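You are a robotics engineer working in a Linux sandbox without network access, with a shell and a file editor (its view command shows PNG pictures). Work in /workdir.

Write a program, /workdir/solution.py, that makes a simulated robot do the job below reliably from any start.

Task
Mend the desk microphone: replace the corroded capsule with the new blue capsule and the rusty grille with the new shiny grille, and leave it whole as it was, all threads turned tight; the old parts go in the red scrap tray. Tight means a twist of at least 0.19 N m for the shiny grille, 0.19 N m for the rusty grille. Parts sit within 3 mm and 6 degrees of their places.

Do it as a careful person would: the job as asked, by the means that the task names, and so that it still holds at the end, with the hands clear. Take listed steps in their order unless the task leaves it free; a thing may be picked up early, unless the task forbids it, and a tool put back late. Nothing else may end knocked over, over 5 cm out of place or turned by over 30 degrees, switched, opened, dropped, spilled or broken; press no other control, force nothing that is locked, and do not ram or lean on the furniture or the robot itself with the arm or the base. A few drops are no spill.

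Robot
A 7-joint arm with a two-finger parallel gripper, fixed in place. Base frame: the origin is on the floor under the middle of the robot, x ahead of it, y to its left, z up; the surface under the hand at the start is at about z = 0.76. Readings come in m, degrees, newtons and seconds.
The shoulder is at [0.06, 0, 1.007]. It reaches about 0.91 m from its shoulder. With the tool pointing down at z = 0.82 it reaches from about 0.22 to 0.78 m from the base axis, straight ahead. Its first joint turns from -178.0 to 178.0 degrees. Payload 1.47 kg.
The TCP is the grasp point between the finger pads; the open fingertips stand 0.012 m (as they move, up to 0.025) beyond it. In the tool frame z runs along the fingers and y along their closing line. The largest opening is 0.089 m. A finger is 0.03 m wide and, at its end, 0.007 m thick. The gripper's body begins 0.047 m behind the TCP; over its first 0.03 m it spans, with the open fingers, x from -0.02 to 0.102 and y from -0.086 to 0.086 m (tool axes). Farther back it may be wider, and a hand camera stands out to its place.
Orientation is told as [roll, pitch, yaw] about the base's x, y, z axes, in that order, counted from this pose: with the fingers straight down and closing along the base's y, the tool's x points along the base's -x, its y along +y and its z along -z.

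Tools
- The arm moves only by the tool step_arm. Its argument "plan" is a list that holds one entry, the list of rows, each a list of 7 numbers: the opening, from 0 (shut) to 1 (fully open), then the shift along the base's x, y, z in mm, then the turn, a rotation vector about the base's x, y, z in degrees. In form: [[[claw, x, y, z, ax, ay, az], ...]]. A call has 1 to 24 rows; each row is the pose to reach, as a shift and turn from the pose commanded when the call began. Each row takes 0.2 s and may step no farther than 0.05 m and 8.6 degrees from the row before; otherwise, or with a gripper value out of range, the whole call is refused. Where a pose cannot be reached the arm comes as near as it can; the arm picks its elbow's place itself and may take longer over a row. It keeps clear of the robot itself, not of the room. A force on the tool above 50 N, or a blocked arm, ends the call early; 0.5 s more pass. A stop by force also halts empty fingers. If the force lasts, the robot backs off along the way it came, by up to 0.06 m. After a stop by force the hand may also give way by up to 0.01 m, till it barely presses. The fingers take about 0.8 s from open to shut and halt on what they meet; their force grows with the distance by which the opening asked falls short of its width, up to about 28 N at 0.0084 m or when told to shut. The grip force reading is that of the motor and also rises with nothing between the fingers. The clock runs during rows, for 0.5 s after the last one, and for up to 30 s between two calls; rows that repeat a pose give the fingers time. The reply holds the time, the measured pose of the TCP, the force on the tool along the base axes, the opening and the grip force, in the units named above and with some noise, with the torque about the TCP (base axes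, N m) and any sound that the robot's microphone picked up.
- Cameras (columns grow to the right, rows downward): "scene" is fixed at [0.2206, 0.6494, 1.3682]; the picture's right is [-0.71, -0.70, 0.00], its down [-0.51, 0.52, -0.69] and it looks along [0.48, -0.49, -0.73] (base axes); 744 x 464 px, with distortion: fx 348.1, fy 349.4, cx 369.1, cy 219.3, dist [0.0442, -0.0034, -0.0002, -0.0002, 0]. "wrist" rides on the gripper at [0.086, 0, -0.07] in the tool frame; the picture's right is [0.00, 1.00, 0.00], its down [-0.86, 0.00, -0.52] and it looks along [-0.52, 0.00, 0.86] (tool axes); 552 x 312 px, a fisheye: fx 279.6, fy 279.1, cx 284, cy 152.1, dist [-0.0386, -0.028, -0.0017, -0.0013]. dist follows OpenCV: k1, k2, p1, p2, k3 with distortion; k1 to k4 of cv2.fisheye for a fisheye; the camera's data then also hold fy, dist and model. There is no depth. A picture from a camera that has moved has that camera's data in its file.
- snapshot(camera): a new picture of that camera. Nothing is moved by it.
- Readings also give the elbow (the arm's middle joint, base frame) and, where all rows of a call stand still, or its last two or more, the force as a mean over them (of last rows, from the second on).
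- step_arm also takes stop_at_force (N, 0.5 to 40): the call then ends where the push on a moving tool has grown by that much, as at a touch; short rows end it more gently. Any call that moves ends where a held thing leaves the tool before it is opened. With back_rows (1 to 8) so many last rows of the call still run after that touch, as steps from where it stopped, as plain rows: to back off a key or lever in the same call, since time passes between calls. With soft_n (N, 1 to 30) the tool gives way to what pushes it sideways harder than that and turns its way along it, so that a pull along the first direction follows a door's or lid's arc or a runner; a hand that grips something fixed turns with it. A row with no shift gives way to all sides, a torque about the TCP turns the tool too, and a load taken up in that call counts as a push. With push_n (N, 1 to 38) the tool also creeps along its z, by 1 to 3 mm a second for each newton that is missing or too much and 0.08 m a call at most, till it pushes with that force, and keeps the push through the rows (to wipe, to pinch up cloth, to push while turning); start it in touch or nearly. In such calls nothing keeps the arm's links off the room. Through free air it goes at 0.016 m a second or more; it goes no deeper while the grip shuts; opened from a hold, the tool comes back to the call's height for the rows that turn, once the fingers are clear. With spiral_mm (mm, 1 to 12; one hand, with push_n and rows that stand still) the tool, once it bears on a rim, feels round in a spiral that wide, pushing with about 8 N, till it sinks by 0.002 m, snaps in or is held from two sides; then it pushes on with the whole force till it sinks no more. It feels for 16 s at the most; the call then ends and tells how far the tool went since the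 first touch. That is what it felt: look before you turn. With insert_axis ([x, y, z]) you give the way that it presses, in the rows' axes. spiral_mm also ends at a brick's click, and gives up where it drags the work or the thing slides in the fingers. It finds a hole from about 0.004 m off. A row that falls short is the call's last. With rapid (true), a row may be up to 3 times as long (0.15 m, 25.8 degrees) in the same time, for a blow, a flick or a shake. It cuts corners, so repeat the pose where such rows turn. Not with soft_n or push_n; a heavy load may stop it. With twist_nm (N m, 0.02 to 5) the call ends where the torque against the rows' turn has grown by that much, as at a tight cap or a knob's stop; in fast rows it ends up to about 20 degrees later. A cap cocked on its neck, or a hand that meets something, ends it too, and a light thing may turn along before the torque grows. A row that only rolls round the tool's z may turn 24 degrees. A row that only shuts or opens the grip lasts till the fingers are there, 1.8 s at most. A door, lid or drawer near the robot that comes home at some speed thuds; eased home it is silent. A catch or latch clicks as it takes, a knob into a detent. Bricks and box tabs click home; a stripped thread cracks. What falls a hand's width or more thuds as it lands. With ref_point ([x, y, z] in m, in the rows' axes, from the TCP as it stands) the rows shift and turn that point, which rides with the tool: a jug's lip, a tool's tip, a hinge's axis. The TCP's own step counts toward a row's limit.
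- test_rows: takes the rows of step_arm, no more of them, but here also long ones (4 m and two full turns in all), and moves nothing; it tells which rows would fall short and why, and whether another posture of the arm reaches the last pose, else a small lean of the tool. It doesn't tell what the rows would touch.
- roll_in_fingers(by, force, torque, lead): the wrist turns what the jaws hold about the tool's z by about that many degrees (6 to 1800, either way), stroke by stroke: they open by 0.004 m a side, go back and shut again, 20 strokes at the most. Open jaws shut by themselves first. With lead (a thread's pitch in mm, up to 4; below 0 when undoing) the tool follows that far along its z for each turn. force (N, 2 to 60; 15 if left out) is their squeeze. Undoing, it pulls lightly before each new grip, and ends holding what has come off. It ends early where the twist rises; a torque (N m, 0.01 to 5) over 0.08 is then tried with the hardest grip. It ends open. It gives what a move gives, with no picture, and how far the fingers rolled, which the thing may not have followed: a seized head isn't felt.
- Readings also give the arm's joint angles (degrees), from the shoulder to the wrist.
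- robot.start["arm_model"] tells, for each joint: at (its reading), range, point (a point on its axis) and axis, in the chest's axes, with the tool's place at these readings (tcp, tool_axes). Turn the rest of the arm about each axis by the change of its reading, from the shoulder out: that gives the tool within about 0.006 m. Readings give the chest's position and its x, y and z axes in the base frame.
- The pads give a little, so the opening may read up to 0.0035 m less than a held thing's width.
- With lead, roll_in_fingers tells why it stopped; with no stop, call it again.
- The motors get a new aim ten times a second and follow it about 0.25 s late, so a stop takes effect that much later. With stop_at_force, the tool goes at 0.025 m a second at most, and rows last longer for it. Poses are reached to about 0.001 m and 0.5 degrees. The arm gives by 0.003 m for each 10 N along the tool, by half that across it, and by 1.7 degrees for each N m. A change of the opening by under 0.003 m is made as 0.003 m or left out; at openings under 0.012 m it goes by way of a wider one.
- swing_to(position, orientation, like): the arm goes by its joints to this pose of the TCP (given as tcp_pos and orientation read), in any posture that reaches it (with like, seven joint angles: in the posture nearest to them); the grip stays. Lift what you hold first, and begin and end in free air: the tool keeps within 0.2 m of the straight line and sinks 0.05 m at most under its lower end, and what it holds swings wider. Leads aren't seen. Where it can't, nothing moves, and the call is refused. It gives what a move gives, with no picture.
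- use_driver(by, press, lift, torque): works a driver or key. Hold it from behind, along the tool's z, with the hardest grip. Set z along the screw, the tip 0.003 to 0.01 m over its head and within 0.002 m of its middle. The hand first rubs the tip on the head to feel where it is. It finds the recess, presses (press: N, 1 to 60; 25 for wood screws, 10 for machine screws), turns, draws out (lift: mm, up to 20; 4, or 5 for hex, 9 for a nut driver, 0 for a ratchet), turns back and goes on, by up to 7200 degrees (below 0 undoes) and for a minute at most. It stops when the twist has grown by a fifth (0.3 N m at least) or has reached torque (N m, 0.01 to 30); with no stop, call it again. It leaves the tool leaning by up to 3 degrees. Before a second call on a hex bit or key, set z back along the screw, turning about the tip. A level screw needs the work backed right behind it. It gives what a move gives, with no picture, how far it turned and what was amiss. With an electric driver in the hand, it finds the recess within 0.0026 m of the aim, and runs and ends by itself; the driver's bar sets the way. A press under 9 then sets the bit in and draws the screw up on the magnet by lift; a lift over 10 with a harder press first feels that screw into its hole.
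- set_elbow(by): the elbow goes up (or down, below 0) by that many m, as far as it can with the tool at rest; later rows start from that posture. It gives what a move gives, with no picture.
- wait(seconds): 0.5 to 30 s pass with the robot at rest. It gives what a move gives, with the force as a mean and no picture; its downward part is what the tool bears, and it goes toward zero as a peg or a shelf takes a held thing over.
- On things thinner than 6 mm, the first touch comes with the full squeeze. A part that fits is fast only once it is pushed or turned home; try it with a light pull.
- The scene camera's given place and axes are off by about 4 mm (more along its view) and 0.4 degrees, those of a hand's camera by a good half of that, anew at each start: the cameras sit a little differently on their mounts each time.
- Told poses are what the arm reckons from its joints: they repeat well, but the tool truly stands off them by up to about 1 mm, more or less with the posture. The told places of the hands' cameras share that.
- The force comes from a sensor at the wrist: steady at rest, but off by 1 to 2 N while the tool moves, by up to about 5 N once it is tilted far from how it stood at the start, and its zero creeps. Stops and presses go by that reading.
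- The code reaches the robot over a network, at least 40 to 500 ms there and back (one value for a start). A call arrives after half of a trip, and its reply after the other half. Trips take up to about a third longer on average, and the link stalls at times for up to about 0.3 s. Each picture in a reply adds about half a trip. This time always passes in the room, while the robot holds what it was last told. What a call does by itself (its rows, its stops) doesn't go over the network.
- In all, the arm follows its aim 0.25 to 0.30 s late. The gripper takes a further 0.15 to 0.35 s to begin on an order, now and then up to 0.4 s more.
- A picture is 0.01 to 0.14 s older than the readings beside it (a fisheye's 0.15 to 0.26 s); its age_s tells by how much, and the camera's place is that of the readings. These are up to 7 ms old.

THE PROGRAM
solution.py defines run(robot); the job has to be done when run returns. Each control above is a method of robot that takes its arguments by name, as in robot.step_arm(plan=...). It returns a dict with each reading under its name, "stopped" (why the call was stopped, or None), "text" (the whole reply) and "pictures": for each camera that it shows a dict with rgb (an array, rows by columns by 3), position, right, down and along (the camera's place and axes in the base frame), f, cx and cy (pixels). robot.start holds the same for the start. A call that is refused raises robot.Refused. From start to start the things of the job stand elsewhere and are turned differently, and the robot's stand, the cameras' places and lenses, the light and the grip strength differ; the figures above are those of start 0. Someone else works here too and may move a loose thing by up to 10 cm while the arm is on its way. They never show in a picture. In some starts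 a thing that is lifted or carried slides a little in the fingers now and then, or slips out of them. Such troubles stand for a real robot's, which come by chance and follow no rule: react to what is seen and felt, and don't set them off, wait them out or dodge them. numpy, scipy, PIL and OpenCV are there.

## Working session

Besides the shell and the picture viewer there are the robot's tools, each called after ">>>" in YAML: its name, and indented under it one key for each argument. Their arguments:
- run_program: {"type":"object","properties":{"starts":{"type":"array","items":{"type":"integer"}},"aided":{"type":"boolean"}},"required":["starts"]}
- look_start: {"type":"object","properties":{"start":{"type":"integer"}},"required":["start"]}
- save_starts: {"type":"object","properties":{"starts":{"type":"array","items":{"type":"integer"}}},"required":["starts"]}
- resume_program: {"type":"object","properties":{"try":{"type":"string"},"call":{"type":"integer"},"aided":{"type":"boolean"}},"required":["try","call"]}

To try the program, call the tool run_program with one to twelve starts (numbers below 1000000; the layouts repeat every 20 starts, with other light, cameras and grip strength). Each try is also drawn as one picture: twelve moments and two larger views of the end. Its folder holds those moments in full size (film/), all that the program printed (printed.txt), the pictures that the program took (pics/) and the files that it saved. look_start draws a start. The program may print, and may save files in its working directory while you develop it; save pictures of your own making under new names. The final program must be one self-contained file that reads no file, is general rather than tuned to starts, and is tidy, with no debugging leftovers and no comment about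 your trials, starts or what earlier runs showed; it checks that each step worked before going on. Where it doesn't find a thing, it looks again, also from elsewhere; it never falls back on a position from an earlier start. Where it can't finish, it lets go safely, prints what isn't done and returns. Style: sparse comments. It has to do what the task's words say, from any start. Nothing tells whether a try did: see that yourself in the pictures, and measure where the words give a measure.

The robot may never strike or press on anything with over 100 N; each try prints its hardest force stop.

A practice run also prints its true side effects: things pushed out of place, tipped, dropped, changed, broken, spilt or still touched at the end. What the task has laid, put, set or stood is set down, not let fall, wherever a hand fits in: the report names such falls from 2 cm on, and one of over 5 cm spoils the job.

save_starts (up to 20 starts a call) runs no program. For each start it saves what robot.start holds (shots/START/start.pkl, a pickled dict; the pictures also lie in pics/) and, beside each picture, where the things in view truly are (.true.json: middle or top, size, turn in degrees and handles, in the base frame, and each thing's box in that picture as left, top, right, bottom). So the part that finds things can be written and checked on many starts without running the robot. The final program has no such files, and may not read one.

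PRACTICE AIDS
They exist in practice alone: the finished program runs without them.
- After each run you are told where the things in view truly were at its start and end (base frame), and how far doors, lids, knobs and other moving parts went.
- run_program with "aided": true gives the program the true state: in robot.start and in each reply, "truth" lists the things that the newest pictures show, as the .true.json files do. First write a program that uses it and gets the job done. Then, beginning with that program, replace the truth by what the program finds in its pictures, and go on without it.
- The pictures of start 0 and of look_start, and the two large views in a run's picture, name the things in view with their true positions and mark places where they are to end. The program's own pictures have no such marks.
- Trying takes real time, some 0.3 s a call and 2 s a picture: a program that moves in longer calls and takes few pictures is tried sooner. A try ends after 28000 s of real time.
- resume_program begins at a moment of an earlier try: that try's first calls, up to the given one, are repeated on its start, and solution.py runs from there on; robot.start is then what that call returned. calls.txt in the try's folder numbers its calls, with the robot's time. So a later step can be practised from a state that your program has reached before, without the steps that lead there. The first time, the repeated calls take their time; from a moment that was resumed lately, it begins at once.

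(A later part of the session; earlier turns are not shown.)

>>> run_program:
  starts: [23,22,28,29,30,31,32,33,34,35,36,37]
  aided: true

```text
start 23: the program ran to its end; ended at 542 s after 304 calls; force stops 0; side effects: none; picture: runs/016_start23/film.png
truly, at the start (base frame, m): blue capsule middle [0.242, 0.561, 0.781], turned -45.0 degrees; shiny grille middle [0.309, 0.613, 0.794], turned -45.0 degrees; rusty grille middle [0.411, 0.482, 0.922], turned -45.0 degrees; mic scrap top [0.523, 0.365, 0.769], turned -45.0 degrees
truly, at the end (base frame, m): pop filter middle [0.411, 0.483, 0.926], turned -46.0 degrees; shiny grille middle [0.309, 0.613, 0.794], turned -45.0 degrees; corroded capsule middle [0.494, 0.346, 0.784], turned -60.0 degrees; rusty grille middle [0.537, 0.387, 0.798], turned -154.0 degrees; mic scrap top [0.523, 0.365, 0.769], turned -45.0 degrees; desk microphone middle [0.411, 0.483, 0.833], turned -45.0 degrees; microphone job tray middle [0.396, 0.467, 0.767], turned -45.0 degrees
Trying to put the pop filter back: it does not sit at its proper height.
Trying to put the pop filter back: it does not sit at its proper height.
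Trying to put the pop filter back: it does not sit at its proper height.
Not done: put the pop filter back; screw the shiny grille tight

start 22: the program ran to its end; ended at 580 s after 290 calls; force stops 0; side effects: none; picture: runs/016_start22/film.png
truly, at the start (base frame, m): blue capsule middle [0.207, 0.525, 0.781], turned -45.0 degrees; shiny grille middle [0.273, 0.578, 0.794], turned -45.0 degrees; rusty grille middle [0.376, 0.447, 0.922], turned -45.0 degrees; mic scrap top [0.488, 0.33, 0.769], turned -45.0 degrees; red scrap tray middle [0.488, 0.33, 0.777], turned -45.0 degrees; microphone leaflet middle [0.697, 0.122, 0.893], turned -45.0 degrees; desk microphone middle [0.376, 0.447, 0.833], turned -45.0 degrees
truly, at the end (base frame, m): pop filter middle [0.377, 0.448, 0.928], turned -53.0 degrees; shiny grille middle [0.274, 0.578, 0.794], turned -45.0 degrees; corroded capsule middle [0.461, 0.312, 0.784], turned -55.0 degrees; rusty grille middle [0.502, 0.351, 0.798], turned -155.0 degrees; mic scrap top [0.488, 0.33, 0.769], turned -45.0 degrees; desk microphone middle [0.377, 0.448, 0.833], turned -45.0 degrees; microphone job tray middle [0.361, 0.432, 0.767], turned -45.0 degrees; red scrap tray middle [0.488, 0.33, 0.777], turned -45.0 degrees
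Trying to put the pop filter back: it does not sit at its proper height.
Trying to put the pop filter back: it does not sit at its proper height.
Trying to put the pop filter back: it does not sit at its proper height.
Not done: put the pop filter back; screw the shiny grille tight

start 28: the program crashed; ended at 604 s after 281 calls; force stops 0; side effects: mic grille is still touched; picture: runs/016_start28/film.png
truly, at the start (base frame, m): blue capsule middle [0.101, 0.49, 0.781], turned -45.0 degrees; shiny grille middle [0.167, 0.542, 0.794], turned -45.0 degrees; rusty grille middle [0.27, 0.412, 0.922], turned -45.0 degrees; mic scrap top [0.382, 0.294, 0.769], turned -45.0 degrees; desk microphone middle [0.27, 0.412, 0.833], turned -45.0 degrees; microphone job tray middle [0.254, 0.396, 0.767], turned -45.0 degrees
truly, at the end (base frame, m): shiny grille middle [0.27, 0.412, 0.922], turned 96.0 degrees; corroded capsule middle [0.353, 0.275, 0.784], turned -63.0 degrees; rusty grille middle [0.394, 0.316, 0.798], turned -163.0 degrees; mic scrap top [0.382, 0.294, 0.769], turned -45.0 degrees; desk microphone middle [0.27, 0.412, 0.833], turned -45.0 degrees; microphone job tray middle [0.254, 0.396, 0.767], turned -45.0 degrees; red scrap tray middle [0.382, 0.294, 0.777], turned -45.0 degrees; flat screwdriver middle [0.399, 0.591, 0.775], turned 50.0 degrees; pliers middle [0.457, 0.518, 0.768], turned 35.0 degrees; cross screwdriver middle [0.353, 0.622, 0.775], turned 39.0 degrees; insulating tape middle [0.488, 0.417, 0.769], turned -45.0 degrees; block battery middle [0.546, 0.332, 0.768], turned -35.0 degrees; insulating tape middle [0.551, 0.467, 0.769], turned -45.0 degrees; steel parts dish middle [0.212, 0.735,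 0.781], turned -45.0 degrees; block battery middle [0.602, 0.36, 0.768], turned -65.0 degrees; old timer board middle [0.442, 0.725, 0.764], turned -20.0 degrees
Trying to put the pop filter back: it does not sit at its proper height.
Traceback (most recent call last):
  File "solution.py", line 828, in run
    try: _run(_Spy(robot))
         ~~~~^^^^^^^^^^^^^
  File "solution.py", line 784, in run
    while steps and repair.attempt(*steps[0]):
                    ~~~~~~~~~~~~~~^^^^^^^^^^^
  File "solution.py", line 760, in attempt
    step(*arguments)
    ~~~~^^^^^^^^^^^^
  File "solution.py", line 740, in install
    fasten(part)
    ~~~~~~^^^^^^
  File "solution.py", line 714, in screw_on
    if self.tighten(zero):
       ~~~~~~~~~~~~^^^^^^
  File "solution.py", line 725, in tighten
    if twist > TIGHT:
               ^^^^^
NameError: name 'TIGHT' is not defined

start 29: the program crashed; ended at 518 s after 244 calls; force stops 0; side effects: mic grille is still touched; picture: runs/016_start29/film.png
truly, at the start (base frame, m): blue capsule middle [0.348, 0.455, 0.781], turned -45.0 degrees; shiny grille middle [0.415, 0.507, 0.794], turned -45.0 degrees; rusty grille middle [0.517, 0.376, 0.922], turned -45.0 degrees; mic scrap top [0.629, 0.259, 0.769], turned -45.0 degrees
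truly, at the end (base frame, m): shiny grille middle [0.519, 0.377, 0.922], turned 98.0 degrees; corroded capsule middle [0.603, 0.241, 0.784], turned -37.0 degrees; rusty grille middle [0.644, 0.283, 0.798], turned -140.0 degrees; mic scrap top [0.63, 0.259, 0.769], turned -45.0 degrees; desk microphone middle [0.519, 0.377, 0.833], turned -45.0 degrees; microphone job tray middle [0.502, 0.361, 0.767], turned -45.0 degrees; red scrap tray middle [0.63, 0.259, 0.777], turned -45.0 degrees; flat screwdriver middle [0.647, 0.555, 0.775], turned 50.0 degrees; pliers middle [0.705, 0.482, 0.768], turned 35.0 degrees; cross screwdriver middle [0.601, 0.587, 0.775], turned 39.0 degrees; insulating tape middle [0.735, 0.382, 0.769], turned -45.0 degrees; block battery middle [0.793, 0.296, 0.768], turned -35.0 degrees; insulating tape middle [0.799, 0.432, 0.769], turned -45.0 degrees; steel parts dish middle [0.459, 0.7, 0.781], turned -45.0 degrees; block battery middle [0.849, 0.324, 0.768], turned -65.0 degrees; old timer board middle [0.689, 0.69, 0.764], turned -20.0 degrees
Traceback (most recent call last):
  File "solution.py", line 828, in run
    try: _run(_Spy(robot))
         ~~~~^^^^^^^^^^^^^
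  File "solution.py", line 784, in run
    while steps and repair.attempt(*steps[0]):
                    ~~~~~~~~~~~~~~^^^^^^^^^^^
  File "solution.py", line 760, in attempt
    step(*arguments)
    ~~~~^^^^^^^^^^^^
  File "solution.py", line 740, in install
    fasten(part)
    ~~~~~~^^^^^^
  File "solution.py", line 714, in screw_on
    if self.tighten(zero):
       ~~~~~~~~~~~~^^^^^^
  File "solution.py", line 725, in tighten
    if twist > TIGHT:
               ^^^^^
NameError: name 'TIGHT' is not defined

start 30: the program ran to its end; ended at 331 s after 206 calls; force stops 0; side effects: mic filter is still touched; picture: runs/016_start30/film.png
truly, at the start (base frame, m): blue capsule middle [0.242, 0.49, 0.781], turned -45.0 degrees; shiny grille middle [0.309, 0.542, 0.794], turned -45.0 degrees; rusty grille middle [0.411, 0.412, 0.922], turned -45.0 degrees; mic scrap top [0.523, 0.294, 0.769], turned -45.0 degrees; desk microphone middle [0.411, 0.412, 0.833], turned -45.0 degrees; microphone job tray middle [0.396, 0.396, 0.767], turned -45.0 degrees
truly, at the end (base frame, m): pop filter middle [0.252, 0.224, 1.091], turned -55.0 degrees; blue capsule middle [0.243, 0.49, 0.781], turned -45.0 degrees; shiny grille middle [0.309, 0.543, 0.794], turned -45.0 degrees; corroded capsule middle [0.412, 0.412, 0.909], turned -45.0 degrees; rusty grille middle [0.537, 0.317, 0.798], turned -135.0 degrees; mic scrap top [0.523, 0.295, 0.769], turned -45.0 degrees; desk microphone middle [0.412, 0.412, 0.833], turned -45.0 degrees; microphone job tray middle [0.396, 0.396, 0.767], turned -45.0 degrees; red scrap tray middle [0.523, 0.295, 0.777], turned -45.0 degrees
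Trying to lift the pop filter off: no place stays free for it.
Trying to free the hand: no place stays free for it.
Trying to lift the pop filter off: the pop filter is nowhere to be seen.
Trying to free the hand: no place stays free for it.
Trying to lift the pop filter off: the pop filter is nowhere to be seen.
Trying to free the hand: no place stays free for it.
Not done: lift the pop filter off; scrap the corroded capsule; press the blue capsule in; put the pop filter back; screw the shiny grille tight

start 31: the program crashed; ended at 533 s after 237 calls; force stops 0; side effects: mic grille is still touched; picture: runs/016_start31/film.png
truly, at the start (base frame, m): blue capsule middle [0.313, 0.419, 0.781], turned -45.0 degrees; shiny grille middle [0.38, 0.472, 0.794], turned -45.0 degrees; rusty grille middle [0.482, 0.341, 0.922], turned -45.0 degrees; mic scrap top [0.594, 0.224, 0.769], turned -45.0 degrees; desk microphone middle [0.482, 0.341, 0.833], turned -45.0 degrees; red scrap tray middle [0.594, 0.224, 0.777], turned -45.0 degrees; microphone job tray middle [0.467, 0.325, 0.767], turned -45.0 degrees
truly, at the end (base frame, m): shiny grille middle [0.482, 0.341, 0.922], turned 91.0 degrees; corroded capsule middle [0.568, 0.206, 0.784], turned -38.0 degrees; rusty grille middle [0.608, 0.248, 0.798], turned -142.0 degrees; mic scrap top [0.594, 0.224, 0.769], turned -45.0 degrees; desk microphone middle [0.482, 0.341, 0.833], turned -45.0 degrees; microphone job tray middle [0.467, 0.326, 0.767], turned -45.0 degrees; red scrap tray middle [0.594, 0.224, 0.777], turned -45.0 degrees; flat screwdriver middle [0.611, 0.52, 0.775], turned 50.0 degrees; pliers middle [0.67, 0.447, 0.768], turned 35.0 degrees; cross screwdriver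 middle [0.565, 0.552, 0.775], turned 39.0 degrees; insulating tape middle [0.7, 0.347, 0.769], turned -45.0 degrees; block battery middle [0.758, 0.261, 0.768], turned -35.0 degrees; insulating tape middle [0.764, 0.396, 0.769], turned -45.0 degrees; steel parts dish middle [0.424, 0.665, 0.781], turned -45.0 degrees; block battery middle [0.814, 0.289, 0.768], turned -65.0 degrees; old timer board middle [0.654, 0.654, 0.764], turned -20.0 degrees
Traceback (most recent call last):
  File "solution.py", line 828, in run
    try: _run(_Spy(robot))
         ~~~~^^^^^^^^^^^^^
  File "solution.py", line 784, in run
    while steps and repair.attempt(*steps[0]):
                    ~~~~~~~~~~~~~~^^^^^^^^^^^
  File "solution.py", line 760, in attempt
    step(*arguments)
    ~~~~^^^^^^^^^^^^
  File "solution.py", line 740, in install
    fasten(part)
    ~~~~~~^^^^^^
  File "solution.py", line 714, in screw_on
    if self.tighten(zero):
       ~~~~~~~~~~~~^^^^^^
  File "solution.py", line 725, in tighten
    if twist > TIGHT:
               ^^^^^
NameError: name 'TIGHT' is not defined

start 32: the program ran to its end; ended at 536 s after 304 calls; force stops 0; side effects: none; picture: runs/016_start32/film.png
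truly, at the start (base frame, m): blue capsule middle [0.278, 0.596, 0.781], turned -45.0 degrees; shiny grille middle [0.344, 0.649, 0.794], turned -45.0 degrees; rusty grille middle [0.447, 0.518, 0.922], turned -45.0 degrees; mic scrap top [0.558, 0.4, 0.769], turned -45.0 degrees
truly, at the end (base frame, m): pop filter middle [0.447, 0.518, 0.926], turned -60.0 degrees; shiny grille middle [0.344, 0.649, 0.794], turned -45.0 degrees; corroded capsule middle [0.531, 0.382, 0.784], turned -54.0 degrees; rusty grille middle [0.572, 0.421, 0.798], turned -153.0 degrees; mic scrap top [0.558, 0.4, 0.769], turned -45.0 degrees
Trying to put the pop filter back: it does not sit at its proper height.
Trying to put the pop filter back: it does not sit at its proper height.
Trying to put the pop filter back: it does not sit at its proper height.
Not done: put the pop filter back; screw the shiny grille tight

start 33: the program ran to its end; ended at 593 s after 292 calls; force stops 0; side effects: none; picture: runs/016_start33/film.png
truly, at the start (base frame, m): blue capsule middle [0.242, 0.49, 0.781], turned -45.0 degrees; shiny grille middle [0.309, 0.542, 0.794], turned -45.0 degrees; rusty grille middle [0.411, 0.412, 0.922], turned -45.0 degrees; mic scrap top [0.523, 0.294, 0.769], turned -45.0 degrees
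truly, at the end (base frame, m): pop filter middle [0.412, 0.412, 0.923], turned -29.0 degrees; shiny grille middle [0.309, 0.543, 0.794], turned -45.0 degrees; corroded capsule middle [0.498, 0.278, 0.784], turned -50.0 degrees; rusty grille middle [0.536, 0.317, 0.798], turned -150.0 degrees; mic scrap top [0.523, 0.295, 0.769], turned -45.0 degrees; desk microphone middle [0.412, 0.412, 0.833], turned -45.0 degrees; microphone job tray middle [0.396, 0.396, 0.767], turned -45.0 degrees; red scrap tray middle [0.523, 0.295, 0.777], turned -45.0 degrees
Trying to put the pop filter back: it does not sit at its proper height.
Trying to put the pop filter back: it does not sit at its proper height.
Trying to put the pop filter back: it does not sit at its proper height.
Not done: put the pop filter back; screw the shiny grille tight

start 34: the program ran to its end; ended at 524 s after 305 calls; force stops 0; side effects: none; picture: runs/016_start34/film.png
truly, at the start (base frame, m): blue capsule middle [0.207, 0.384, 0.781], turned -45.0 degrees; shiny grille middle [0.273, 0.436, 0.794], turned -45.0 degrees; rusty grille middle [0.376, 0.306, 0.922], turned -45.0 degrees; mic scrap top [0.488, 0.188, 0.769], turned -45.0 degrees; red scrap tray middle [0.488, 0.188, 0.777], turned -45.0 degrees; desk microphone middle [0.376, 0.306, 0.833], turned -45.0 degrees; microphone leaflet middle [0.703, -0.062, 0.893], turned -47.0 degrees; microphone job tray middle [0.361, 0.29, 0.767], turned -45.0 degrees; block battery middle [0.652, 0.226, 0.768], turned -35.0 degrees
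truly, at the end (base frame, m): pop filter middle [0.377, 0.305, 0.92], turned -116.0 degrees; shiny grille middle [0.274, 0.436, 0.794], turned -45.0 degrees; corroded capsule middle [0.462, 0.17, 0.784], turned -44.0 degrees; rusty grille middle [0.502, 0.211, 0.798], turned -144.0 degrees; mic scrap top [0.488, 0.188, 0.769], turned -45.0 degrees; desk microphone middle [0.377, 0.305, 0.833], turned -45.0 degrees; microphone job tray middle [0.361, 0.29, 0.767], turned -45.0 degrees; red scrap tray middle [0.488, 0.188, 0.777], turned -45.0 degrees
Trying to put the pop filter back: it does not sit at its proper height.
Trying to put the pop filter back: it does not sit at its proper height.
Trying to put the pop filter back: it does not sit at its proper height.
Not done: put the pop filter back; screw the shiny grille tight

start 35: the program crashed; ended at 534 s after 245 calls; force stops 0; side effects: mic grille is still touched; picture: runs/016_start35/film.png
truly, at the start (base frame, m): blue capsule middle [0.278, 0.455, 0.781], turned -45.0 degrees; shiny grille middle [0.344, 0.507, 0.794], turned -45.0 degrees; rusty grille middle [0.447, 0.376, 0.922], turned -45.0 degrees; mic scrap top [0.559, 0.259, 0.769], turned -45.0 degrees; desk microphone middle [0.447, 0.376, 0.833], turned -45.0 degrees; microphone job tray middle [0.431, 0.361, 0.767], turned -45.0 degrees
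truly, at the end (base frame, m): shiny grille middle [0.447, 0.377, 0.922], turned 100.0 degrees; corroded capsule middle [0.53, 0.24, 0.784], turned -43.0 degrees; rusty grille middle [0.573, 0.283, 0.798], turned -145.0 degrees; mic scrap top [0.559, 0.259, 0.769], turned -45.0 degrees; desk microphone middle [0.447, 0.377, 0.833], turned -45.0 degrees; microphone job tray middle [0.431, 0.361, 0.767], turned -45.0 degrees; red scrap tray middle [0.559, 0.259, 0.777], turned -45.0 degrees; flat screwdriver middle [0.576, 0.555, 0.775], turned 50.0 degrees; pliers middle [0.634, 0.482, 0.768], turned 35.0 degrees; cross screwdriver middle [0.53, 0.587, 0.775], turned 39.0 degrees; insulating tape middle [0.665, 0.382, 0.769], turned -45.0 degrees; insulating tape middle [0.728, 0.432, 0.769], turned -45.0 degrees; steel parts dish middle [0.389, 0.7, 0.781], turned -45.0 degrees; old timer board middle [0.618, 0.69, 0.764], turned -20.0 degrees
Traceback (most recent call last):
  File "solution.py", line 828, in run
    try: _run(_Spy(robot))
         ~~~~^^^^^^^^^^^^^
  File "solution.py", line 784, in run
    while steps and repair.attempt(*steps[0]):
                    ~~~~~~~~~~~~~~^^^^^^^^^^^
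  File "solution.py", line 760, in attempt
    step(*arguments)
    ~~~~^^^^^^^^^^^^
  File "solution.py", line 740, in install
    fasten(part)
    ~~~~~~^^^^^^
  File "solution.py", line 714, in screw_on
    if self.tighten(zero):
       ~~~~~~~~~~~~^^^^^^
  File "solution.py", line 725, in tighten
    if twist > TIGHT:
               ^^^^^
NameError: name 'TIGHT' is not defined

start 36: the program crashed; ended at 520 s after 238 calls; force stops 0; side effects: mic grille is still touched; picture: runs/016_start36/film.png
truly, at the start (base frame, m): blue capsule middle [0.278, 0.596, 0.781], turned -45.0 degrees; shiny grille middle [0.344, 0.649, 0.794], turned -45.0 degrees; rusty grille middle [0.447, 0.518, 0.922], turned -45.0 degrees; mic scrap top [0.558, 0.4, 0.769], turned -45.0 degrees
truly, at the end (base frame, m): shiny grille middle [0.446, 0.518, 0.922], turned 104.0 degrees; corroded capsule middle [0.532, 0.383, 0.784], turned -53.0 degrees; rusty grille middle [0.572, 0.422, 0.798], turned -153.0 degrees; mic scrap top [0.558, 0.4, 0.769], turned -45.0 degrees; desk microphone middle [0.446, 0.518, 0.833], turned -45.0 degrees; microphone job tray middle [0.431, 0.502, 0.767], turned -45.0 degrees; red scrap tray middle [0.558, 0.4, 0.777], turned -45.0 degrees; flat screwdriver middle [0.576, 0.697, 0.775], turned 50.0 degrees; pliers middle [0.634, 0.624, 0.768], turned 35.0 degrees; cross screwdriver middle [0.53, 0.729, 0.775], turned 39.0 degrees; insulating tape middle [0.664, 0.524, 0.769], turned -45.0 degrees; insulating tape middle [0.728, 0.573, 0.769], turned -45.0 degrees; steel parts dish middle [0.389, 0.842, 0.781], turned -45.0 degrees; old timer board middle [0.618, 0.831, 0.764], turned -20.0 degrees
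Traceback (most recent call last):
  File "solution.py", line 828, in run
    try: _run(_Spy(robot))
         ~~~~^^^^^^^^^^^^^
  File "solution.py", line 784, in run
    while steps and repair.attempt(*steps[0]):
                    ~~~~~~~~~~~~~~^^^^^^^^^^^
  File "solution.py", line 760, in attempt
    step(*arguments)
    ~~~~^^^^^^^^^^^^
  File "solution.py", line 740, in install
    fasten(part)
    ~~~~~~^^^^^^
  File "solution.py", line 714, in screw_on
    if self.tighten(zero):
       ~~~~~~~~~~~~^^^^^^
  File "solution.py", line 725, in tighten
    if twist > TIGHT:
               ^^^^^
NameError: name 'TIGHT' is not defined

start 37: the program crashed; ended at 488 s after 236 calls; force stops 0; side effects: mic grille is still touched; picture: runs/016_start37/film.png
truly, at the start (base frame, m): blue capsule middle [0.207, 0.525, 0.781], turned -45.0 degrees; shiny grille middle [0.273, 0.578, 0.794], turned -45.0 degrees; rusty grille middle [0.376, 0.447, 0.922], turned -45.0 degrees; mic scrap top [0.488, 0.33, 0.769], turned -45.0 degrees
truly, at the end (base frame, m): shiny grille middle [0.376, 0.447, 0.922], turned 102.0 degrees; corroded capsule middle [0.461, 0.313, 0.784], turned -55.0 degrees; rusty grille middle [0.502, 0.352, 0.798], turned -155.0 degrees; mic scrap top [0.488, 0.33, 0.769], turned -45.0 degrees; desk microphone middle [0.376, 0.447, 0.833], turned -45.0 degrees; microphone job tray middle [0.36, 0.432, 0.767], turned -45.0 degrees; red scrap tray middle [0.488, 0.33, 0.777], turned -45.0 degrees; flat screwdriver middle [0.505, 0.626, 0.775], turned 50.0 degrees; pliers middle [0.564, 0.553, 0.768], turned 35.0 degrees; cross screwdriver middle [0.459, 0.658, 0.775], turned 39.0 degrees; insulating tape middle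 [0.594, 0.453, 0.769], turned -45.0 degrees; insulating tape middle [0.657, 0.502, 0.769], turned -45.0 degrees; steel parts dish middle [0.318, 0.771, 0.781], turned -45.0 degrees; old timer board middle [0.548, 0.76, 0.764], turned -20.0 degrees
Traceback (most recent call last):
  File "solution.py", line 828, in run
    try: _run(_Spy(robot))
         ~~~~^^^^^^^^^^^^^
  File "solution.py", line 784, in run
    while steps and repair.attempt(*steps[0]):
                    ~~~~~~~~~~~~~~^^^^^^^^^^^
  File "solution.py", line 760, in attempt
    step(*arguments)
    ~~~~^^^^^^^^^^^^
  File "solution.py", line 740, in install
    fasten(part)
    ~~~~~~^^^^^^
  File "solution.py", line 714, in screw_on
    if self.tighten(zero):
       ~~~~~~~~~~~~^^^^^^
  File "solution.py", line 725, in tighten
    if twist > TIGHT:
               ^^^^^
NameError: name 'TIGHT' is not defined
```

```bash
cd /workdir; sed -i "s/'filter':(.036,-13),'capsule':(.024,-20.5)/'filter':(.036,-11),'capsule':(.024,-19.7)/; s/max()>1.6/max()>2.4/" dev/sumlog.py; python dev/sumlog.py 016
```

```text
016_start22 g ['28.1'] crown0.3 L0.5 L0.5 pop0 L0.1 L0.4 snap25 crown0.2 L14.0 crown13.6 TROUBLE put the pop filter back it does not sit at its proper height crown12.2 HAND pop [-0.0, 1.0, 11.0] t0 L2.1 crown13.0 TROUBLE put the pop filter back it does not sit at its proper height crown11.3 HAND pop [-0.0, -0.0, 10.0] t0 L3.6 crown12.9 TROUBLE put the pop filter back it does not sit at its proper height MOVED pop [0.377, 0.448, 0.928] t2 | tw []
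016_start23 g ['27.8'] crown-1.3 L0.2 L0.4 pop-6 L3.1 HAND blue [-1.0, -0.0, 2.6999999999999993] t0 L0.5 snap18 crown0.2 L12.1 crown10.9 TROUBLE put the pop filter back it does not sit at its proper height crown4.7 L7.0 crown5.8 TROUBLE put the pop filter back it does not sit at its proper height crown1.8 L12.1 crown11.2 TROUBLE put the pop filter back it does not sit at its proper height | tw []
016_start28 g ['27.9'] crown0.0 L0.3 L0.6 pop0 HAND corroded [-0.0, -0.0, -1.3000000000000007] t3 HAND corroded [1.0, -1.0, -1.3000000000000007] t3 L0.3 L0.5 snap17 crown-0.2 L11.1 crown10.9 TROUBLE put the pop filter back it does not sit at its proper height crown2.4 L-2.6 crown1.0 L3.5 | tw []
016_start29 g ['27.3'] crown0.2 L0.2 L0.1 pop-0 L0.0 L-0.1 snap23 crown0.1 L13.1 crown0.0 L3.7 | tw []
016_start30 g ['27.4'] crown0.3 L0.6 TROUBLE lift the pop filter off no place stays free for it crown-11.5 TROUBLE lift the pop filter off the pop filter is nowhere to be seen crown-11.8 TROUBLE lift the pop filter off the pop filter is nowhere to be seen | tw []
016_start31 g ['27.1'] crown0.3 L0.6 L0.1 pop-0 L0.0 L0.0 snap18 crown0.1 L0.1 crown-0.1 L4.8 | tw []
016_start32 g ['27.8'] crown-0.1 L0.3 L0.0 pop-2 L0.3 L0.4 snap23 crown0.0 L11.7 crown8.5 TROUBLE put the pop filter back it does not sit at its proper height crown4.1 L9.9 crown10.2 TROUBLE put the pop filter back it does not sit at its proper height crown8.1 HAND pop [0.0, -0.0, 7.0] t0 L3.5 crown10.3 TROUBLE put the pop filter back it does not sit at its proper height | tw []
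016_start33 g ['27.4'] crown-0.3 L0.1 L-0.1 pop-0 L-0.7 L0.0 snap22 crown0.0 L11.4 crown8.7 TROUBLE put the pop filter back it does not sit at its proper height crown7.2 HAND pop [-1.0, -0.0, 5.0] t0 L7.0 crown10.5 TROUBLE put the pop filter back it does not sit at its proper height crown7.9 HAND pop [-1.0, 0.0, 7.0] t0 L6.5 crown7.6 TROUBLE put the pop filter back it does not sit at its proper height | tw []
016_start34 g ['27.9'] crown-0.7 L0.2 L0.3 pop-0 L0.1 L-0.4 snap18 crown0.0 MOVED pop [0.299, 0.351, 0.781] t0 L11.8 crown9.8 TROUBLE put the pop filter back it does not sit at its proper height crown7.0 HAND pop [-1.0, 1.0, 4.0] t1 L6.5 crown9.1 TROUBLE put the pop filter back it does not sit at its proper height crown-0.1 L7.3 crown4.0 TROUBLE put the pop filter back it does not sit at its proper height | tw []
016_start35 g ['27.9'] crown-0.4 L0.4 L0.4 pop-0 L0.0 L0.5 snap28 crown0.2 L0.4 crown0.0 L3.7 | tw []
016_start36 g ['27.8'] crown0.0 L0.3 L0.3 pop-0 L-0.2 L0.0 snap23 crown-0.1 L0.5 crown-0.1 L3.5 | tw []
016_start37 g ['28.0'] crown0.2 L0.6 L0.1 pop-0 L0.3 L0.6 snap29 crown0.2 L0.3 crown-0.1 L3.5 | tw []
```

```bash
cd /workdir && cat -n dev/main.py | sed -n 1,420p
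```

```text
     1	"""Mends the desk microphone: new capsule, the same pop filter, new grille."""
     2	from typing import NamedTuple
     3	
     4	import cv2
     5	import numpy as np
     6	from numpy.linalg import norm
     7	from scipy.optimize import least_squares
     8	from scipy.spatial.transform import Rotation
     9	
    10	UP = np.array([0.0, 0.0, 1.0])
    11	FLAT = np.array([1.0, 1.0, 0.0])
    12	BENCH_Z = 0.765
    13	TRANSIT = 0.235
    14	FINGERTIP = 0.0244
    15	STROKE = 280
    16	STROKE_LEAD = 0.001 * STROKE / 360
    17	
    18	# Hue (middle, half range), saturation range and brightness range.
    19	TONES = {
    20	    'blue': (218, 16, 0.36, 1.0, 0.10, 1.0),
    21	    'red': (2, 11, 0.55, 1.0, 0.15, 1.0),
    22	    'yellow': (48, 10, 0.56, 1.0, 0.15, 1.0),
    23	    'rust': (21, 7, 0.28, 0.8, 0.08, 0.6),
    24	    'green': (115, 45, 0.12, 0.4, 0.15, 0.7),
    25	    'dark': (0, 180, 0.0, 0.30, 0.0, 0.36),
    26	    'steel': (0, 180, 0.0, 0.30, 0.12, 1.0),
    27	    'white': (0, 180, 0.0, 0.25, 0.42, 1.0),
    28	}
    29	
    30	
    31	class Part(NamedTuple):
    32	    """A round part. Heights count from its foot."""
    33	    name: str
    34	    tone: str
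    35	    rings: tuple           # its outline as (radius, height) in mm
    36	    height: float          # of the patch that shows its tone
    37	    radius: float          # of that patch
    38	    seat: float = 0.0      # how high its foot stands in the whole microphone
    39	    top: float = 0.0
    40	    width: float = 0.0
    41	    grip: float = 0.0      # height of the TCP that holds it
    42	    squeeze: float = 0.0   # the opening asked for to hold it
    43	
    44	
    45	DOME = tuple((27.7 * np.cos(t), 26.2 + 32.8 * np.sin(t)) for t in np.linspace(0, 1.5, 20))
    46	CUP = (*((18, z) for z in np.linspace(0, 28, 10)), (15.1, 32.2))
    47	BASE = Part('microphone', 'dark', ((59.7, 4), (59.7, 12)), height=0.012, radius=0.060)
    48	RUSTY = Part('rusty grille', 'rust', DOME, height=0.029, radius=0.0275,
    49	             seat=0.128, top=0.058, width=0.054, grip=0.029)
    50	FILTER = Part('pop filter', 'yellow', CUP, height=0.018, radius=0.019,
    51	              seat=0.137, top=0.032, width=0.036, grip=0.027, squeeze=0.030)
    52	CORRODED = Part('corroded capsule', 'green', ((10.2, 30.4),), height=0.030, radius=0.0105,
    53	                seat=0.129, top=0.030, width=0.024, grip=0.035)
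    54	SHINY = RUSTY._replace(name='shiny grille', tone='steel')
    55	BLUE = CORRODED._replace(name='blue capsule', tone='white')
    56	
    57	
    58	class Trouble(Exception):
    59	    """A step did not work."""
    60	
    61	
    62	def wrap(angle):
    63	    return (angle + 180) % 360 - 180
    64	
    65	
    66	def heading(yaw):
    67	    return np.array([np.cos(np.radians(yaw)), np.sin(np.radians(yaw)), 0.0])
    68	
    69	
    70	def apart(a, b):
    71	    return norm((a - b)[..., :2], axis=-1)
    72	
    73	
    74	def sample(image, pixels):
    75	    pixels = pixels.astype(np.float32)
    76	    return cv2.remap(image, pixels[..., 0], pixels[..., 1], cv2.INTER_LINEAR)
    77	
    78	
    79	def cloud_of(part):
    80	    turn = np.linspace(0, 2 * np.pi, 90, endpoint=False)
    81	    return 1e-3 * np.vstack([np.c_[r * np.cos(turn), r * np.sin(turn), np.full_like(turn, z)]
    82	                             for r, z in part.rings])
    83	
    84	
    85	class Grid:
    86	    """Level squares around a point."""
    87	    CELL = 0.002
    88	
    89	    def __init__(self, middle, reach):
    90	        steps = np.arange(-reach, reach, self.CELL)
    91	        x, y = np.meshgrid(steps, steps)
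    92	        self.points = middle + np.dstack([x, y, 0 * x])
    93	
    94	    def mean(self, values, inner, outer):
    95	        n = int(outer / self.CELL)
    96	        r = np.hypot(*np.mgrid[-n:n + 1, -n:n + 1]) * self.CELL
    97	        ring = np.float32((r >= inner) & (r <= outer))
    98	        return cv2.filter2D(values, -1, ring / ring.sum(), borderType=cv2.BORDER_CONSTANT)
    99	
   100	    def best(self, score):
   101	        at = np.unravel_index(score.argmax(), score.shape)
   102	        return self.points[at], score[at]
   103	
   104	
   105	class Picture:
   106	    """A camera's picture; mount is how far it truly is shifted (mm) and turned (mrad)."""
   107	
   108	    def __init__(self, data, mount):
   109	        self.lens, self.mount = data, mount
   110	        self.axes = np.array([data['right'], data['down'], data['along']])
   111	        rgb = np.asarray(data['rgb'], np.float32) / 256
   112	        self.hsv = cv2.cvtColor(cv2.GaussianBlur(rgb, (0, 0), 1.0), cv2.COLOR_RGB2HSV)
   113	        self.lab = cv2.cvtColor(cv2.GaussianBlur(rgb, (0, 0), 0.7), cv2.COLOR_RGB2Lab)
   114	        self.lab[..., 0] /= 2
   115	
   116	    def project(self, points, change=0):
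   117	        lens, mount = self.lens, 1e-3 * (self.mount + change)
   118	        q = (points - lens['position']) @ self.axes.T - mount[:3]
   119	        q = q @ Rotation.from_rotvec(mount[3:]).as_matrix().T
   120	        side = np.hypot(q[..., 0], q[..., 1]) + 1e-12
   121	        angle = np.minimum(np.arctan2(side, q[..., 2]), 1.2)
   122	        ray, k = angle, list(lens.get('dist', []))
   123	        if lens.get('model') != 'fisheye':
   124	            ray, k = np.tan(angle), k[:2]
   125	        scale = ray * np.polyval([*k[::-1], 1], ray ** 2) / side
   126	        pixels = q[..., :2] * scale[..., None] * [lens['f'], lens.get('fy', lens['f'])]
   127	        return np.where(angle[..., None] < 1.1, pixels + [lens['cx'], lens['cy']] - 0.5, -50.0)
   128	
   129	    def mask(self, tone):
   130	        hue, spread, s_low, s_high, v_low, v_high = TONES[tone]
   131	        h, s, v = cv2.split(self.hsv)
   132	        return np.float32((abs(wrap(h - hue)) <= spread) & (s >= s_low) & (s <= s_high)
   133	                          & (v >= v_low) & (v <= v_high))
   134	
   135	    def blot(self, tone):
   136	        closed = cv2.morphologyEx(self.mask(tone), cv2.MORPH_CLOSE, np.ones((5, 5), np.uint8))
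   137	        return 50 * cv2.GaussianBlur(closed, (0, 0), 1.5)
   138	
   139	    def shows(self, tone, points):
   140	        return sample(self.mask(tone), self.project(points))
   141	
   142	    def patch_score(self, part, grid):
   143	        """Near 1 where the part's foot would have to be to show a patch of its tone and size."""
   144	        seen = self.shows(part.tone, grid.points + UP * part.height)
   145	        outside = 1.3 * part.radius
   146	        return grid.mean(seen, 0, part.radius) - 1.5 * grid.mean(seen, outside, outside + 0.008)
   147	
   148	    def spot(self, part, near, reach):
   149	        grid = Grid(near, reach + 0.09)
   150	        foot, score = grid.best(self.patch_score(part, grid) * (apart(grid.points, near) < reach))
   151	        return foot if score > 0.45 else None
   152	
   153	    def edges(self, image, cloud, change, window):
   154	        """The cloud's outline points, the edge pixels beside them, their normals and a count."""
   155	        pixels = self.project(cloud, change)
   156	        hull = cv2.convexHull(np.float32(pixels), returnPoints=False)[:, 0]
   157	        outline = pixels[hull]
   158	        along = np.roll(outline, -1, 0) - np.roll(outline, 1, 0)
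   159	        normal = along[:, ::-1] * [1, -1] / (norm(along, axis=1)[:, None] + 1e-9)
   160	        steps = np.arange(-window - 1, window + 1.01, 0.2)
   161	        values = np.atleast_3d(sample(image, outline[:, None] + steps[:, None] * normal[:, None]))
   162	        contrast = norm(values[:, 10:] - values[:, :-10], axis=-1)
   163	        at = contrast.argmax(1)
   164	        half = np.array(image.shape[1::-1]) / 2
   165	        good = ((at > 0) & (at < contrast.shape[1] - 1) & (contrast.max(1) > 5)
   166	                & (abs(outline - half) < half - window - 3).all(1))
   167	        found = outline + steps[5:-5][at][:, None] * normal
   168	        return hull[good], found[good], normal[good], len(hull)
   169	
   170	
   171	def fit(pictures, parts, foot, ways=np.eye(3)[:2], calibrate=False, windows=(12, 6, 3, 2, 2)):
   172	    """Moves a stack of parts, and if asked the camera's mount, until outlines lie on edges.
   173	
   174	    Gives the first part's foot, the mount's change and the share of outline that matches.
   175	    """
   176	    sights = [(picture, cloud_of(part) + UP * (part.seat - parts[0].seat),
   177	               picture.blot(part.tone)) for picture in pictures for part in parts]
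   178	
   179	    def unpack(x):
   180	        return foot + 1e-3 * x[:len(ways)] @ ways, x[len(ways):] if calibrate else 0
   181	
   182	    def misses(x):
   183	        at, change = unpack(x)
   184	        return np.concatenate([((picture.project(cloud[hull] + at, change) - found) * normal).sum(1)
   185	                               for (picture, cloud, _), (hull, found, normal, _)
   186	                               in zip(sights, matches)])
   187	
   188	    guess = np.zeros(len(ways) + 6 * calibrate)
   189	    for window in windows:
   190	        at, change = unpack(guess)
   191	        matches = [picture.edges(blot if window > 3 else picture.lab, cloud + at, change, window)
   192	                   for picture, cloud, blot in sights]
   193	        guess = least_squares(lambda x: np.r_[misses(x), 0.05 * x], guess,
   194	                              loss='cauchy', f_scale=window / 4).x
   195	    return *unpack(guess), np.sum(abs(misses(guess)) < 1) / sum(m[3] for m in matches)
   196	
   197	
   198	def spot_microphone(picture, floor):
   199	    """A dark foot on the blue tray with a rusty head over it."""
   200	    grid = Grid(UP * floor, 0.8)
   201	    base = grid.mean(picture.shows(BASE.tone, grid.points + UP * BASE.height), 0, 0.055)
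   202	    tray = grid.mean(picture.shows('blue', grid.points), 0.066, 0.085)
   203	    head = picture.shows(RUSTY.tone, grid.points + UP * (RUSTY.seat + RUSTY.height))
   204	    return grid.best(base * tray * grid.mean(head, 0, 0.024))
   205	
   206	
   207	def outlines(seen):
   208	    return cv2.findContours(np.uint8(seen > 0.5), cv2.RETR_EXTERNAL, cv2.CHAIN_APPROX_SIMPLE)[0]
   209	
   210	
   211	def spot_scrap_tray(picture, near):
   212	    """The middle of the red tray's floor and the direction of one of its sides."""
   213	    grid = Grid(near, 0.45)
   214	    red = picture.shows('red', grid.points + UP * 0.004) * picture.shows('red', grid.points + UP * 0.024)
   215	    red = cv2.morphologyEx(red, cv2.MORPH_CLOSE, np.ones((5, 5), np.uint8))
   216	    for outline in sorted(outlines(red), key=cv2.contourArea, reverse=True):
   217	        middle, sides, angle = cv2.minAreaRect(outline)
   218	        full = cv2.contourArea(cv2.convexHull(outline)) > 0.8 * np.prod(sides)
   219	        if full and all(0.10 < side * grid.CELL < 0.145 for side in sides):
   220	            return grid.points[0, 0] + np.r_[np.multiply(middle, grid.CELL), 0.004], angle
   221	    return None
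   222	
   223	
   224	def job_tray(picture, grid):
   225	    area = np.zeros(grid.points.shape[:2], np.uint8)
   226	    blue = cv2.morphologyEx(picture.shows('blue', grid.points), cv2.MORPH_OPEN, np.ones((3, 3), np.uint8))
   227	    found = outlines(blue)
   228	    if found:
   229	        cv2.fillConvexPoly(area, cv2.convexHull(max(found, key=cv2.contourArea)), 1)
   230	    return area
   231	
   232	
   233	class Arm:
   234	    """Keeps count of the commanded pose, so that moves can be asked for in the base frame."""
   235	    FULL = 0.089
   236	
   237	    def __init__(self, robot):
   238	        self.robot, self.reply, self.opening = robot, robot.start, self.FULL
   239	        model = robot.start['arm_model']
   240	        shoulder, elbow, wrist = np.array(model['point'])[[1, 3, 5]]
   241	        self.shoulder = shoulder + robot.start['chest position']
   242	        self.length = norm(elbow - shoulder) + norm(wrist - elbow) - 0.006
   243	        self.wrist = wrist - model['tcp']
   244	        self.sync()
   245	
   246	    @property
   247	    def position(self):
   248	        return np.array(self.reply['tcp_pos'])
   249	
   250	    @property
   251	    def attitude(self):
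   252	        return Rotation.from_euler('xyz', self.reply['orientation'], degrees=True)
   253	
   254	    @property
   255	    def force(self):
   256	        return np.array(self.reply.get('mean force', self.reply['wrist_force']))
   257	
   258	    @property
   259	    def twist(self):
   260	        return self.reply['wrist_torque'][2]
   261	
   262	    def heard(self, *sounds):
   263	        return any(sound in str(self.reply.get('heard')) for sound in sounds)
   264	
   265	    def holds(self, part):
   266	        return abs(self.reply['width'] - part.width) < 0.004 and self.opening < part.width
   267	
   268	    def home(self, point):
   269	        """The yaw in the middle of the wrist's range; it turns the camera away from the robot."""
   270	        x, y, _ = point - self.shoulder
   271	        return np.degrees(np.arctan2(y, x)) - 180
   272	
   273	    def reach(self, z):
   274	        rise = z + self.wrist[2] - self.shoulder[2]
   275	        return norm(self.wrist[:2]) + np.sqrt(self.length ** 2 - rise ** 2)
   276	
   277	    def nearest(self, point):
   278	        """The point, drawn in to where the upright tool reaches."""
   279	        out = (point - self.shoulder) * FLAT
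   280	        return point - out * max(0, 1 - self.reach(point[2]) / norm(out))
   281	
   282	    def sync(self):
   283	        self.aim, self.turn = self.position, self.attitude
   284	        _, self.tilt, yaw = self.reply['orientation']
   285	        rough = self.home(self.aim) - self.reply['joint angles'][6]
   286	        self.yaw = rough + wrap(yaw - rough)
   287	
   288	    def send(self, rows, **stops):
   289	        plan = [[self.opening / self.FULL, *map(float, row)] for row in rows]
   290	        self.reply = self.robot.step_arm(plan=[plan], **stops)
   291	        if self.reply['stopped']:
   292	            self.sync()
   293	            if 'left the tool' in self.reply['stopped']:
   294	                raise Trouble('it slipped out of the fingers')
   295	        return self.reply['stopped']
   296	
   297	    def move(self, to=None, yaw=None, tilt=0, step=0.03, **stops):
   298	        """A straight move that ends at rest; False where it was stopped."""
   299	        start = np.r_[self.aim, self.tilt, self.yaw]
   300	        way = np.r_[self.aim if to is None else to, tilt, self.yaw if yaw is None else yaw] - start
   301	        count = int(np.ceil(max(norm(way[:3]) / step, norm(way[3:]) / 8, 1)))
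   302	        path = [start + way * min(1, (i + 1) / count) for i in range(count + 2)]
   303	        while path:
   304	            poses, path = path[:24], path[24:]
   305	            turns = [Rotation.from_euler('yz', pose[3:], degrees=True) for pose in poses]
   306	            rows = [np.r_[1000 * (pose[:3] - self.aim), (turn * self.turn.inv()).as_rotvec(degrees=True)]
   307	                    for pose, turn in zip(poses, turns)]
   308	            stopped, end = self.send(rows, **stops), poses[-1]
   309	            if stopped and "row's line" not in stopped:
   310	                return False
   311	            if stopped:
   312	                end = start + way * ((self.position - start[:3]) @ way[:3]) / (way[:3] @ way[:3])
   313	                path = []
   314	            self.aim, (self.tilt, self.yaw), self.turn = end[:3], end[3:], turns[-1]
   315	        return not stopped
   316	
   317	    def go(self, to, yaw=None, tilt=0, step=0.03):
   318	        """A move through free air, corrected until the readings agree."""
   319	        yaw = self.yaw if yaw is None else yaw
   320	        for _ in range(3):
   321	            if not self.move(to, yaw, tilt, step):
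   322	                raise Trouble('the arm met something on its way')
   323	            miss = self.position - to
   324	            if norm(miss) < 0.0008 and (self.attitude * self.turn.inv()).magnitude() < 0.008:
   325	                return
   326	            self.sync()
   327	            self.aim = self.aim - np.clip(miss, -0.0002, 0.0002)
   328	        if norm(miss) > 0.003:
   329	            raise Trouble('the arm does not reach the place')
   330	
   331	    def feel(self, to, force):
   332	        """Creeps toward a point; True where it touched on the way."""
   333	        return not self.move(to, step=0.0025, stop_at_force=force)
   334	
   335	    def grip(self, opening):
   336	        self.opening = min(opening, self.FULL)
   337	        self.send([np.zeros(6)] * 3)
   338	
   339	
   340	class Repair:
   341	    def __init__(self, robot):
   342	        self.robot, self.arm = robot, Arm(robot)
   343	        self.mount = np.zeros(6)
   344	        self.mic = UP * BENCH_Z
   345	        self.carried = None
   346	        self.loose = {}
   347	
   348	    # Getting about and looking
   349	
   350	    def look(self):
   351	        return Picture(self.robot.snapshot(camera='wrist')['pictures']['wrist'], self.mount)
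   352	
   353	    def above(self, point, height):
   354	        return self.arm.nearest(point * FLAT + UP * (self.mic[2] + height))
   355	
   356	    def rise(self):
   357	        arm = self.arm
   358	        if arm.aim[2] < self.mic[2] + 0.08:
   359	            arm.go(self.above(arm.aim, 0.10), step=0.015)
   360	        if arm.aim[2] < self.mic[2] + TRANSIT - 0.005:
   361	            arm.go(self.above(arm.aim, TRANSIT))
   362	
   363	    def travel(self, point, yaw):
   364	        self.rise()
   365	        if not self.carried:
   366	            self.arm.opening = 0.07
   367	        self.arm.go(self.above(point, TRANSIT), yaw)
   368	
   369	    def overview(self, point):
   370	        self.rise()
   371	        if not self.carried:
   372	            self.arm.opening = Arm.FULL
   373	        self.arm.go(self.above(point, 0.325), self.arm.home(point), tilt=20)
   374	        return self.look()
   375	
   376	    def search(self, name, spot):
   377	        """Looks from over the microphone, then from around it, until spot gives an answer."""
   378	        home = self.arm.home(self.mic)
   379	        for shift, side in ((0, 0), (0.14, 90), (0.14, -90), (0.12, 0)):
   380	            found = spot(self.overview(self.mic + shift * heading(home + side)))
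   381	            if found is not None:
   382	                return found
   383	        raise Trouble(f'{name} is nowhere to be seen')
   384	
   385	    def find_microphone(self):
   386	        arm = self.arm
   387	        scene = self.robot.snapshot(camera='scene')['pictures']['scene']
   388	        guesses = [spot_microphone(picture, self.mic[2])
   389	                   for picture in (Picture(scene, np.zeros(6)), self.look())]
   390	        places = [place for place, score in sorted(guesses, key=lambda g: -g[1]) if score > 0.2]
   391	        places += [arm.shoulder - 0.5 * heading(arm.home(arm.aim) + turn) for turn in (0, 35, -35)]
   392	        for place in places:
   393	            foot, score = spot_microphone(self.overview(place), self.mic[2])
   394	            note('coarse', score)
   395	            if score > 0.2 and self.calibrate(foot):
   396	                return
   397	        raise Trouble('it is nowhere to be seen')
   398	
   399	    def calibrate(self, foot):
   400	        """Views from all round the microphone give its axis and the camera's true mount."""
   401	        arm, pictures = self.arm, []
   402	        for turn, height in ((0, 0.275), (120, 0.22), (0, 0.22), (-120, 0.22)):
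   403	            arm.go(self.above(foot, height), arm.home(foot) + turn)
   404	            pictures.append(self.look())
   405	        foot, _, share = fit(pictures, [BASE, RUSTY], foot, calibrate=True)
   406	        if share < 0.5 or any(picture.spot(BASE, foot, 0.012) is None for picture in pictures):
   407	            return False
   408	        self.mic = foot
   409	        foot = foot + UP * self.feel_top(RUSTY)
   410	        self.mic, change, share = fit(pictures, [BASE, RUSTY], foot, calibrate=True)
   411	        self.mount = self.mount + change
   412	        note('calibrate', self.mic, self.mount, share)
   413	        return share > 0.5
   414	
   415	    def feel_top(self, part):
   416	        """By a light touch: how far the microphone's top is over where the part's should be."""
   417	        arm, top = self.arm, self.mic + UP * (part.seat + part.top + FINGERTIP)
   418	        arm.go(top + UP * 0.025)
   419	        arm.grip(0)
   420	        arm.feel(top - UP * 0.012, 4)
```

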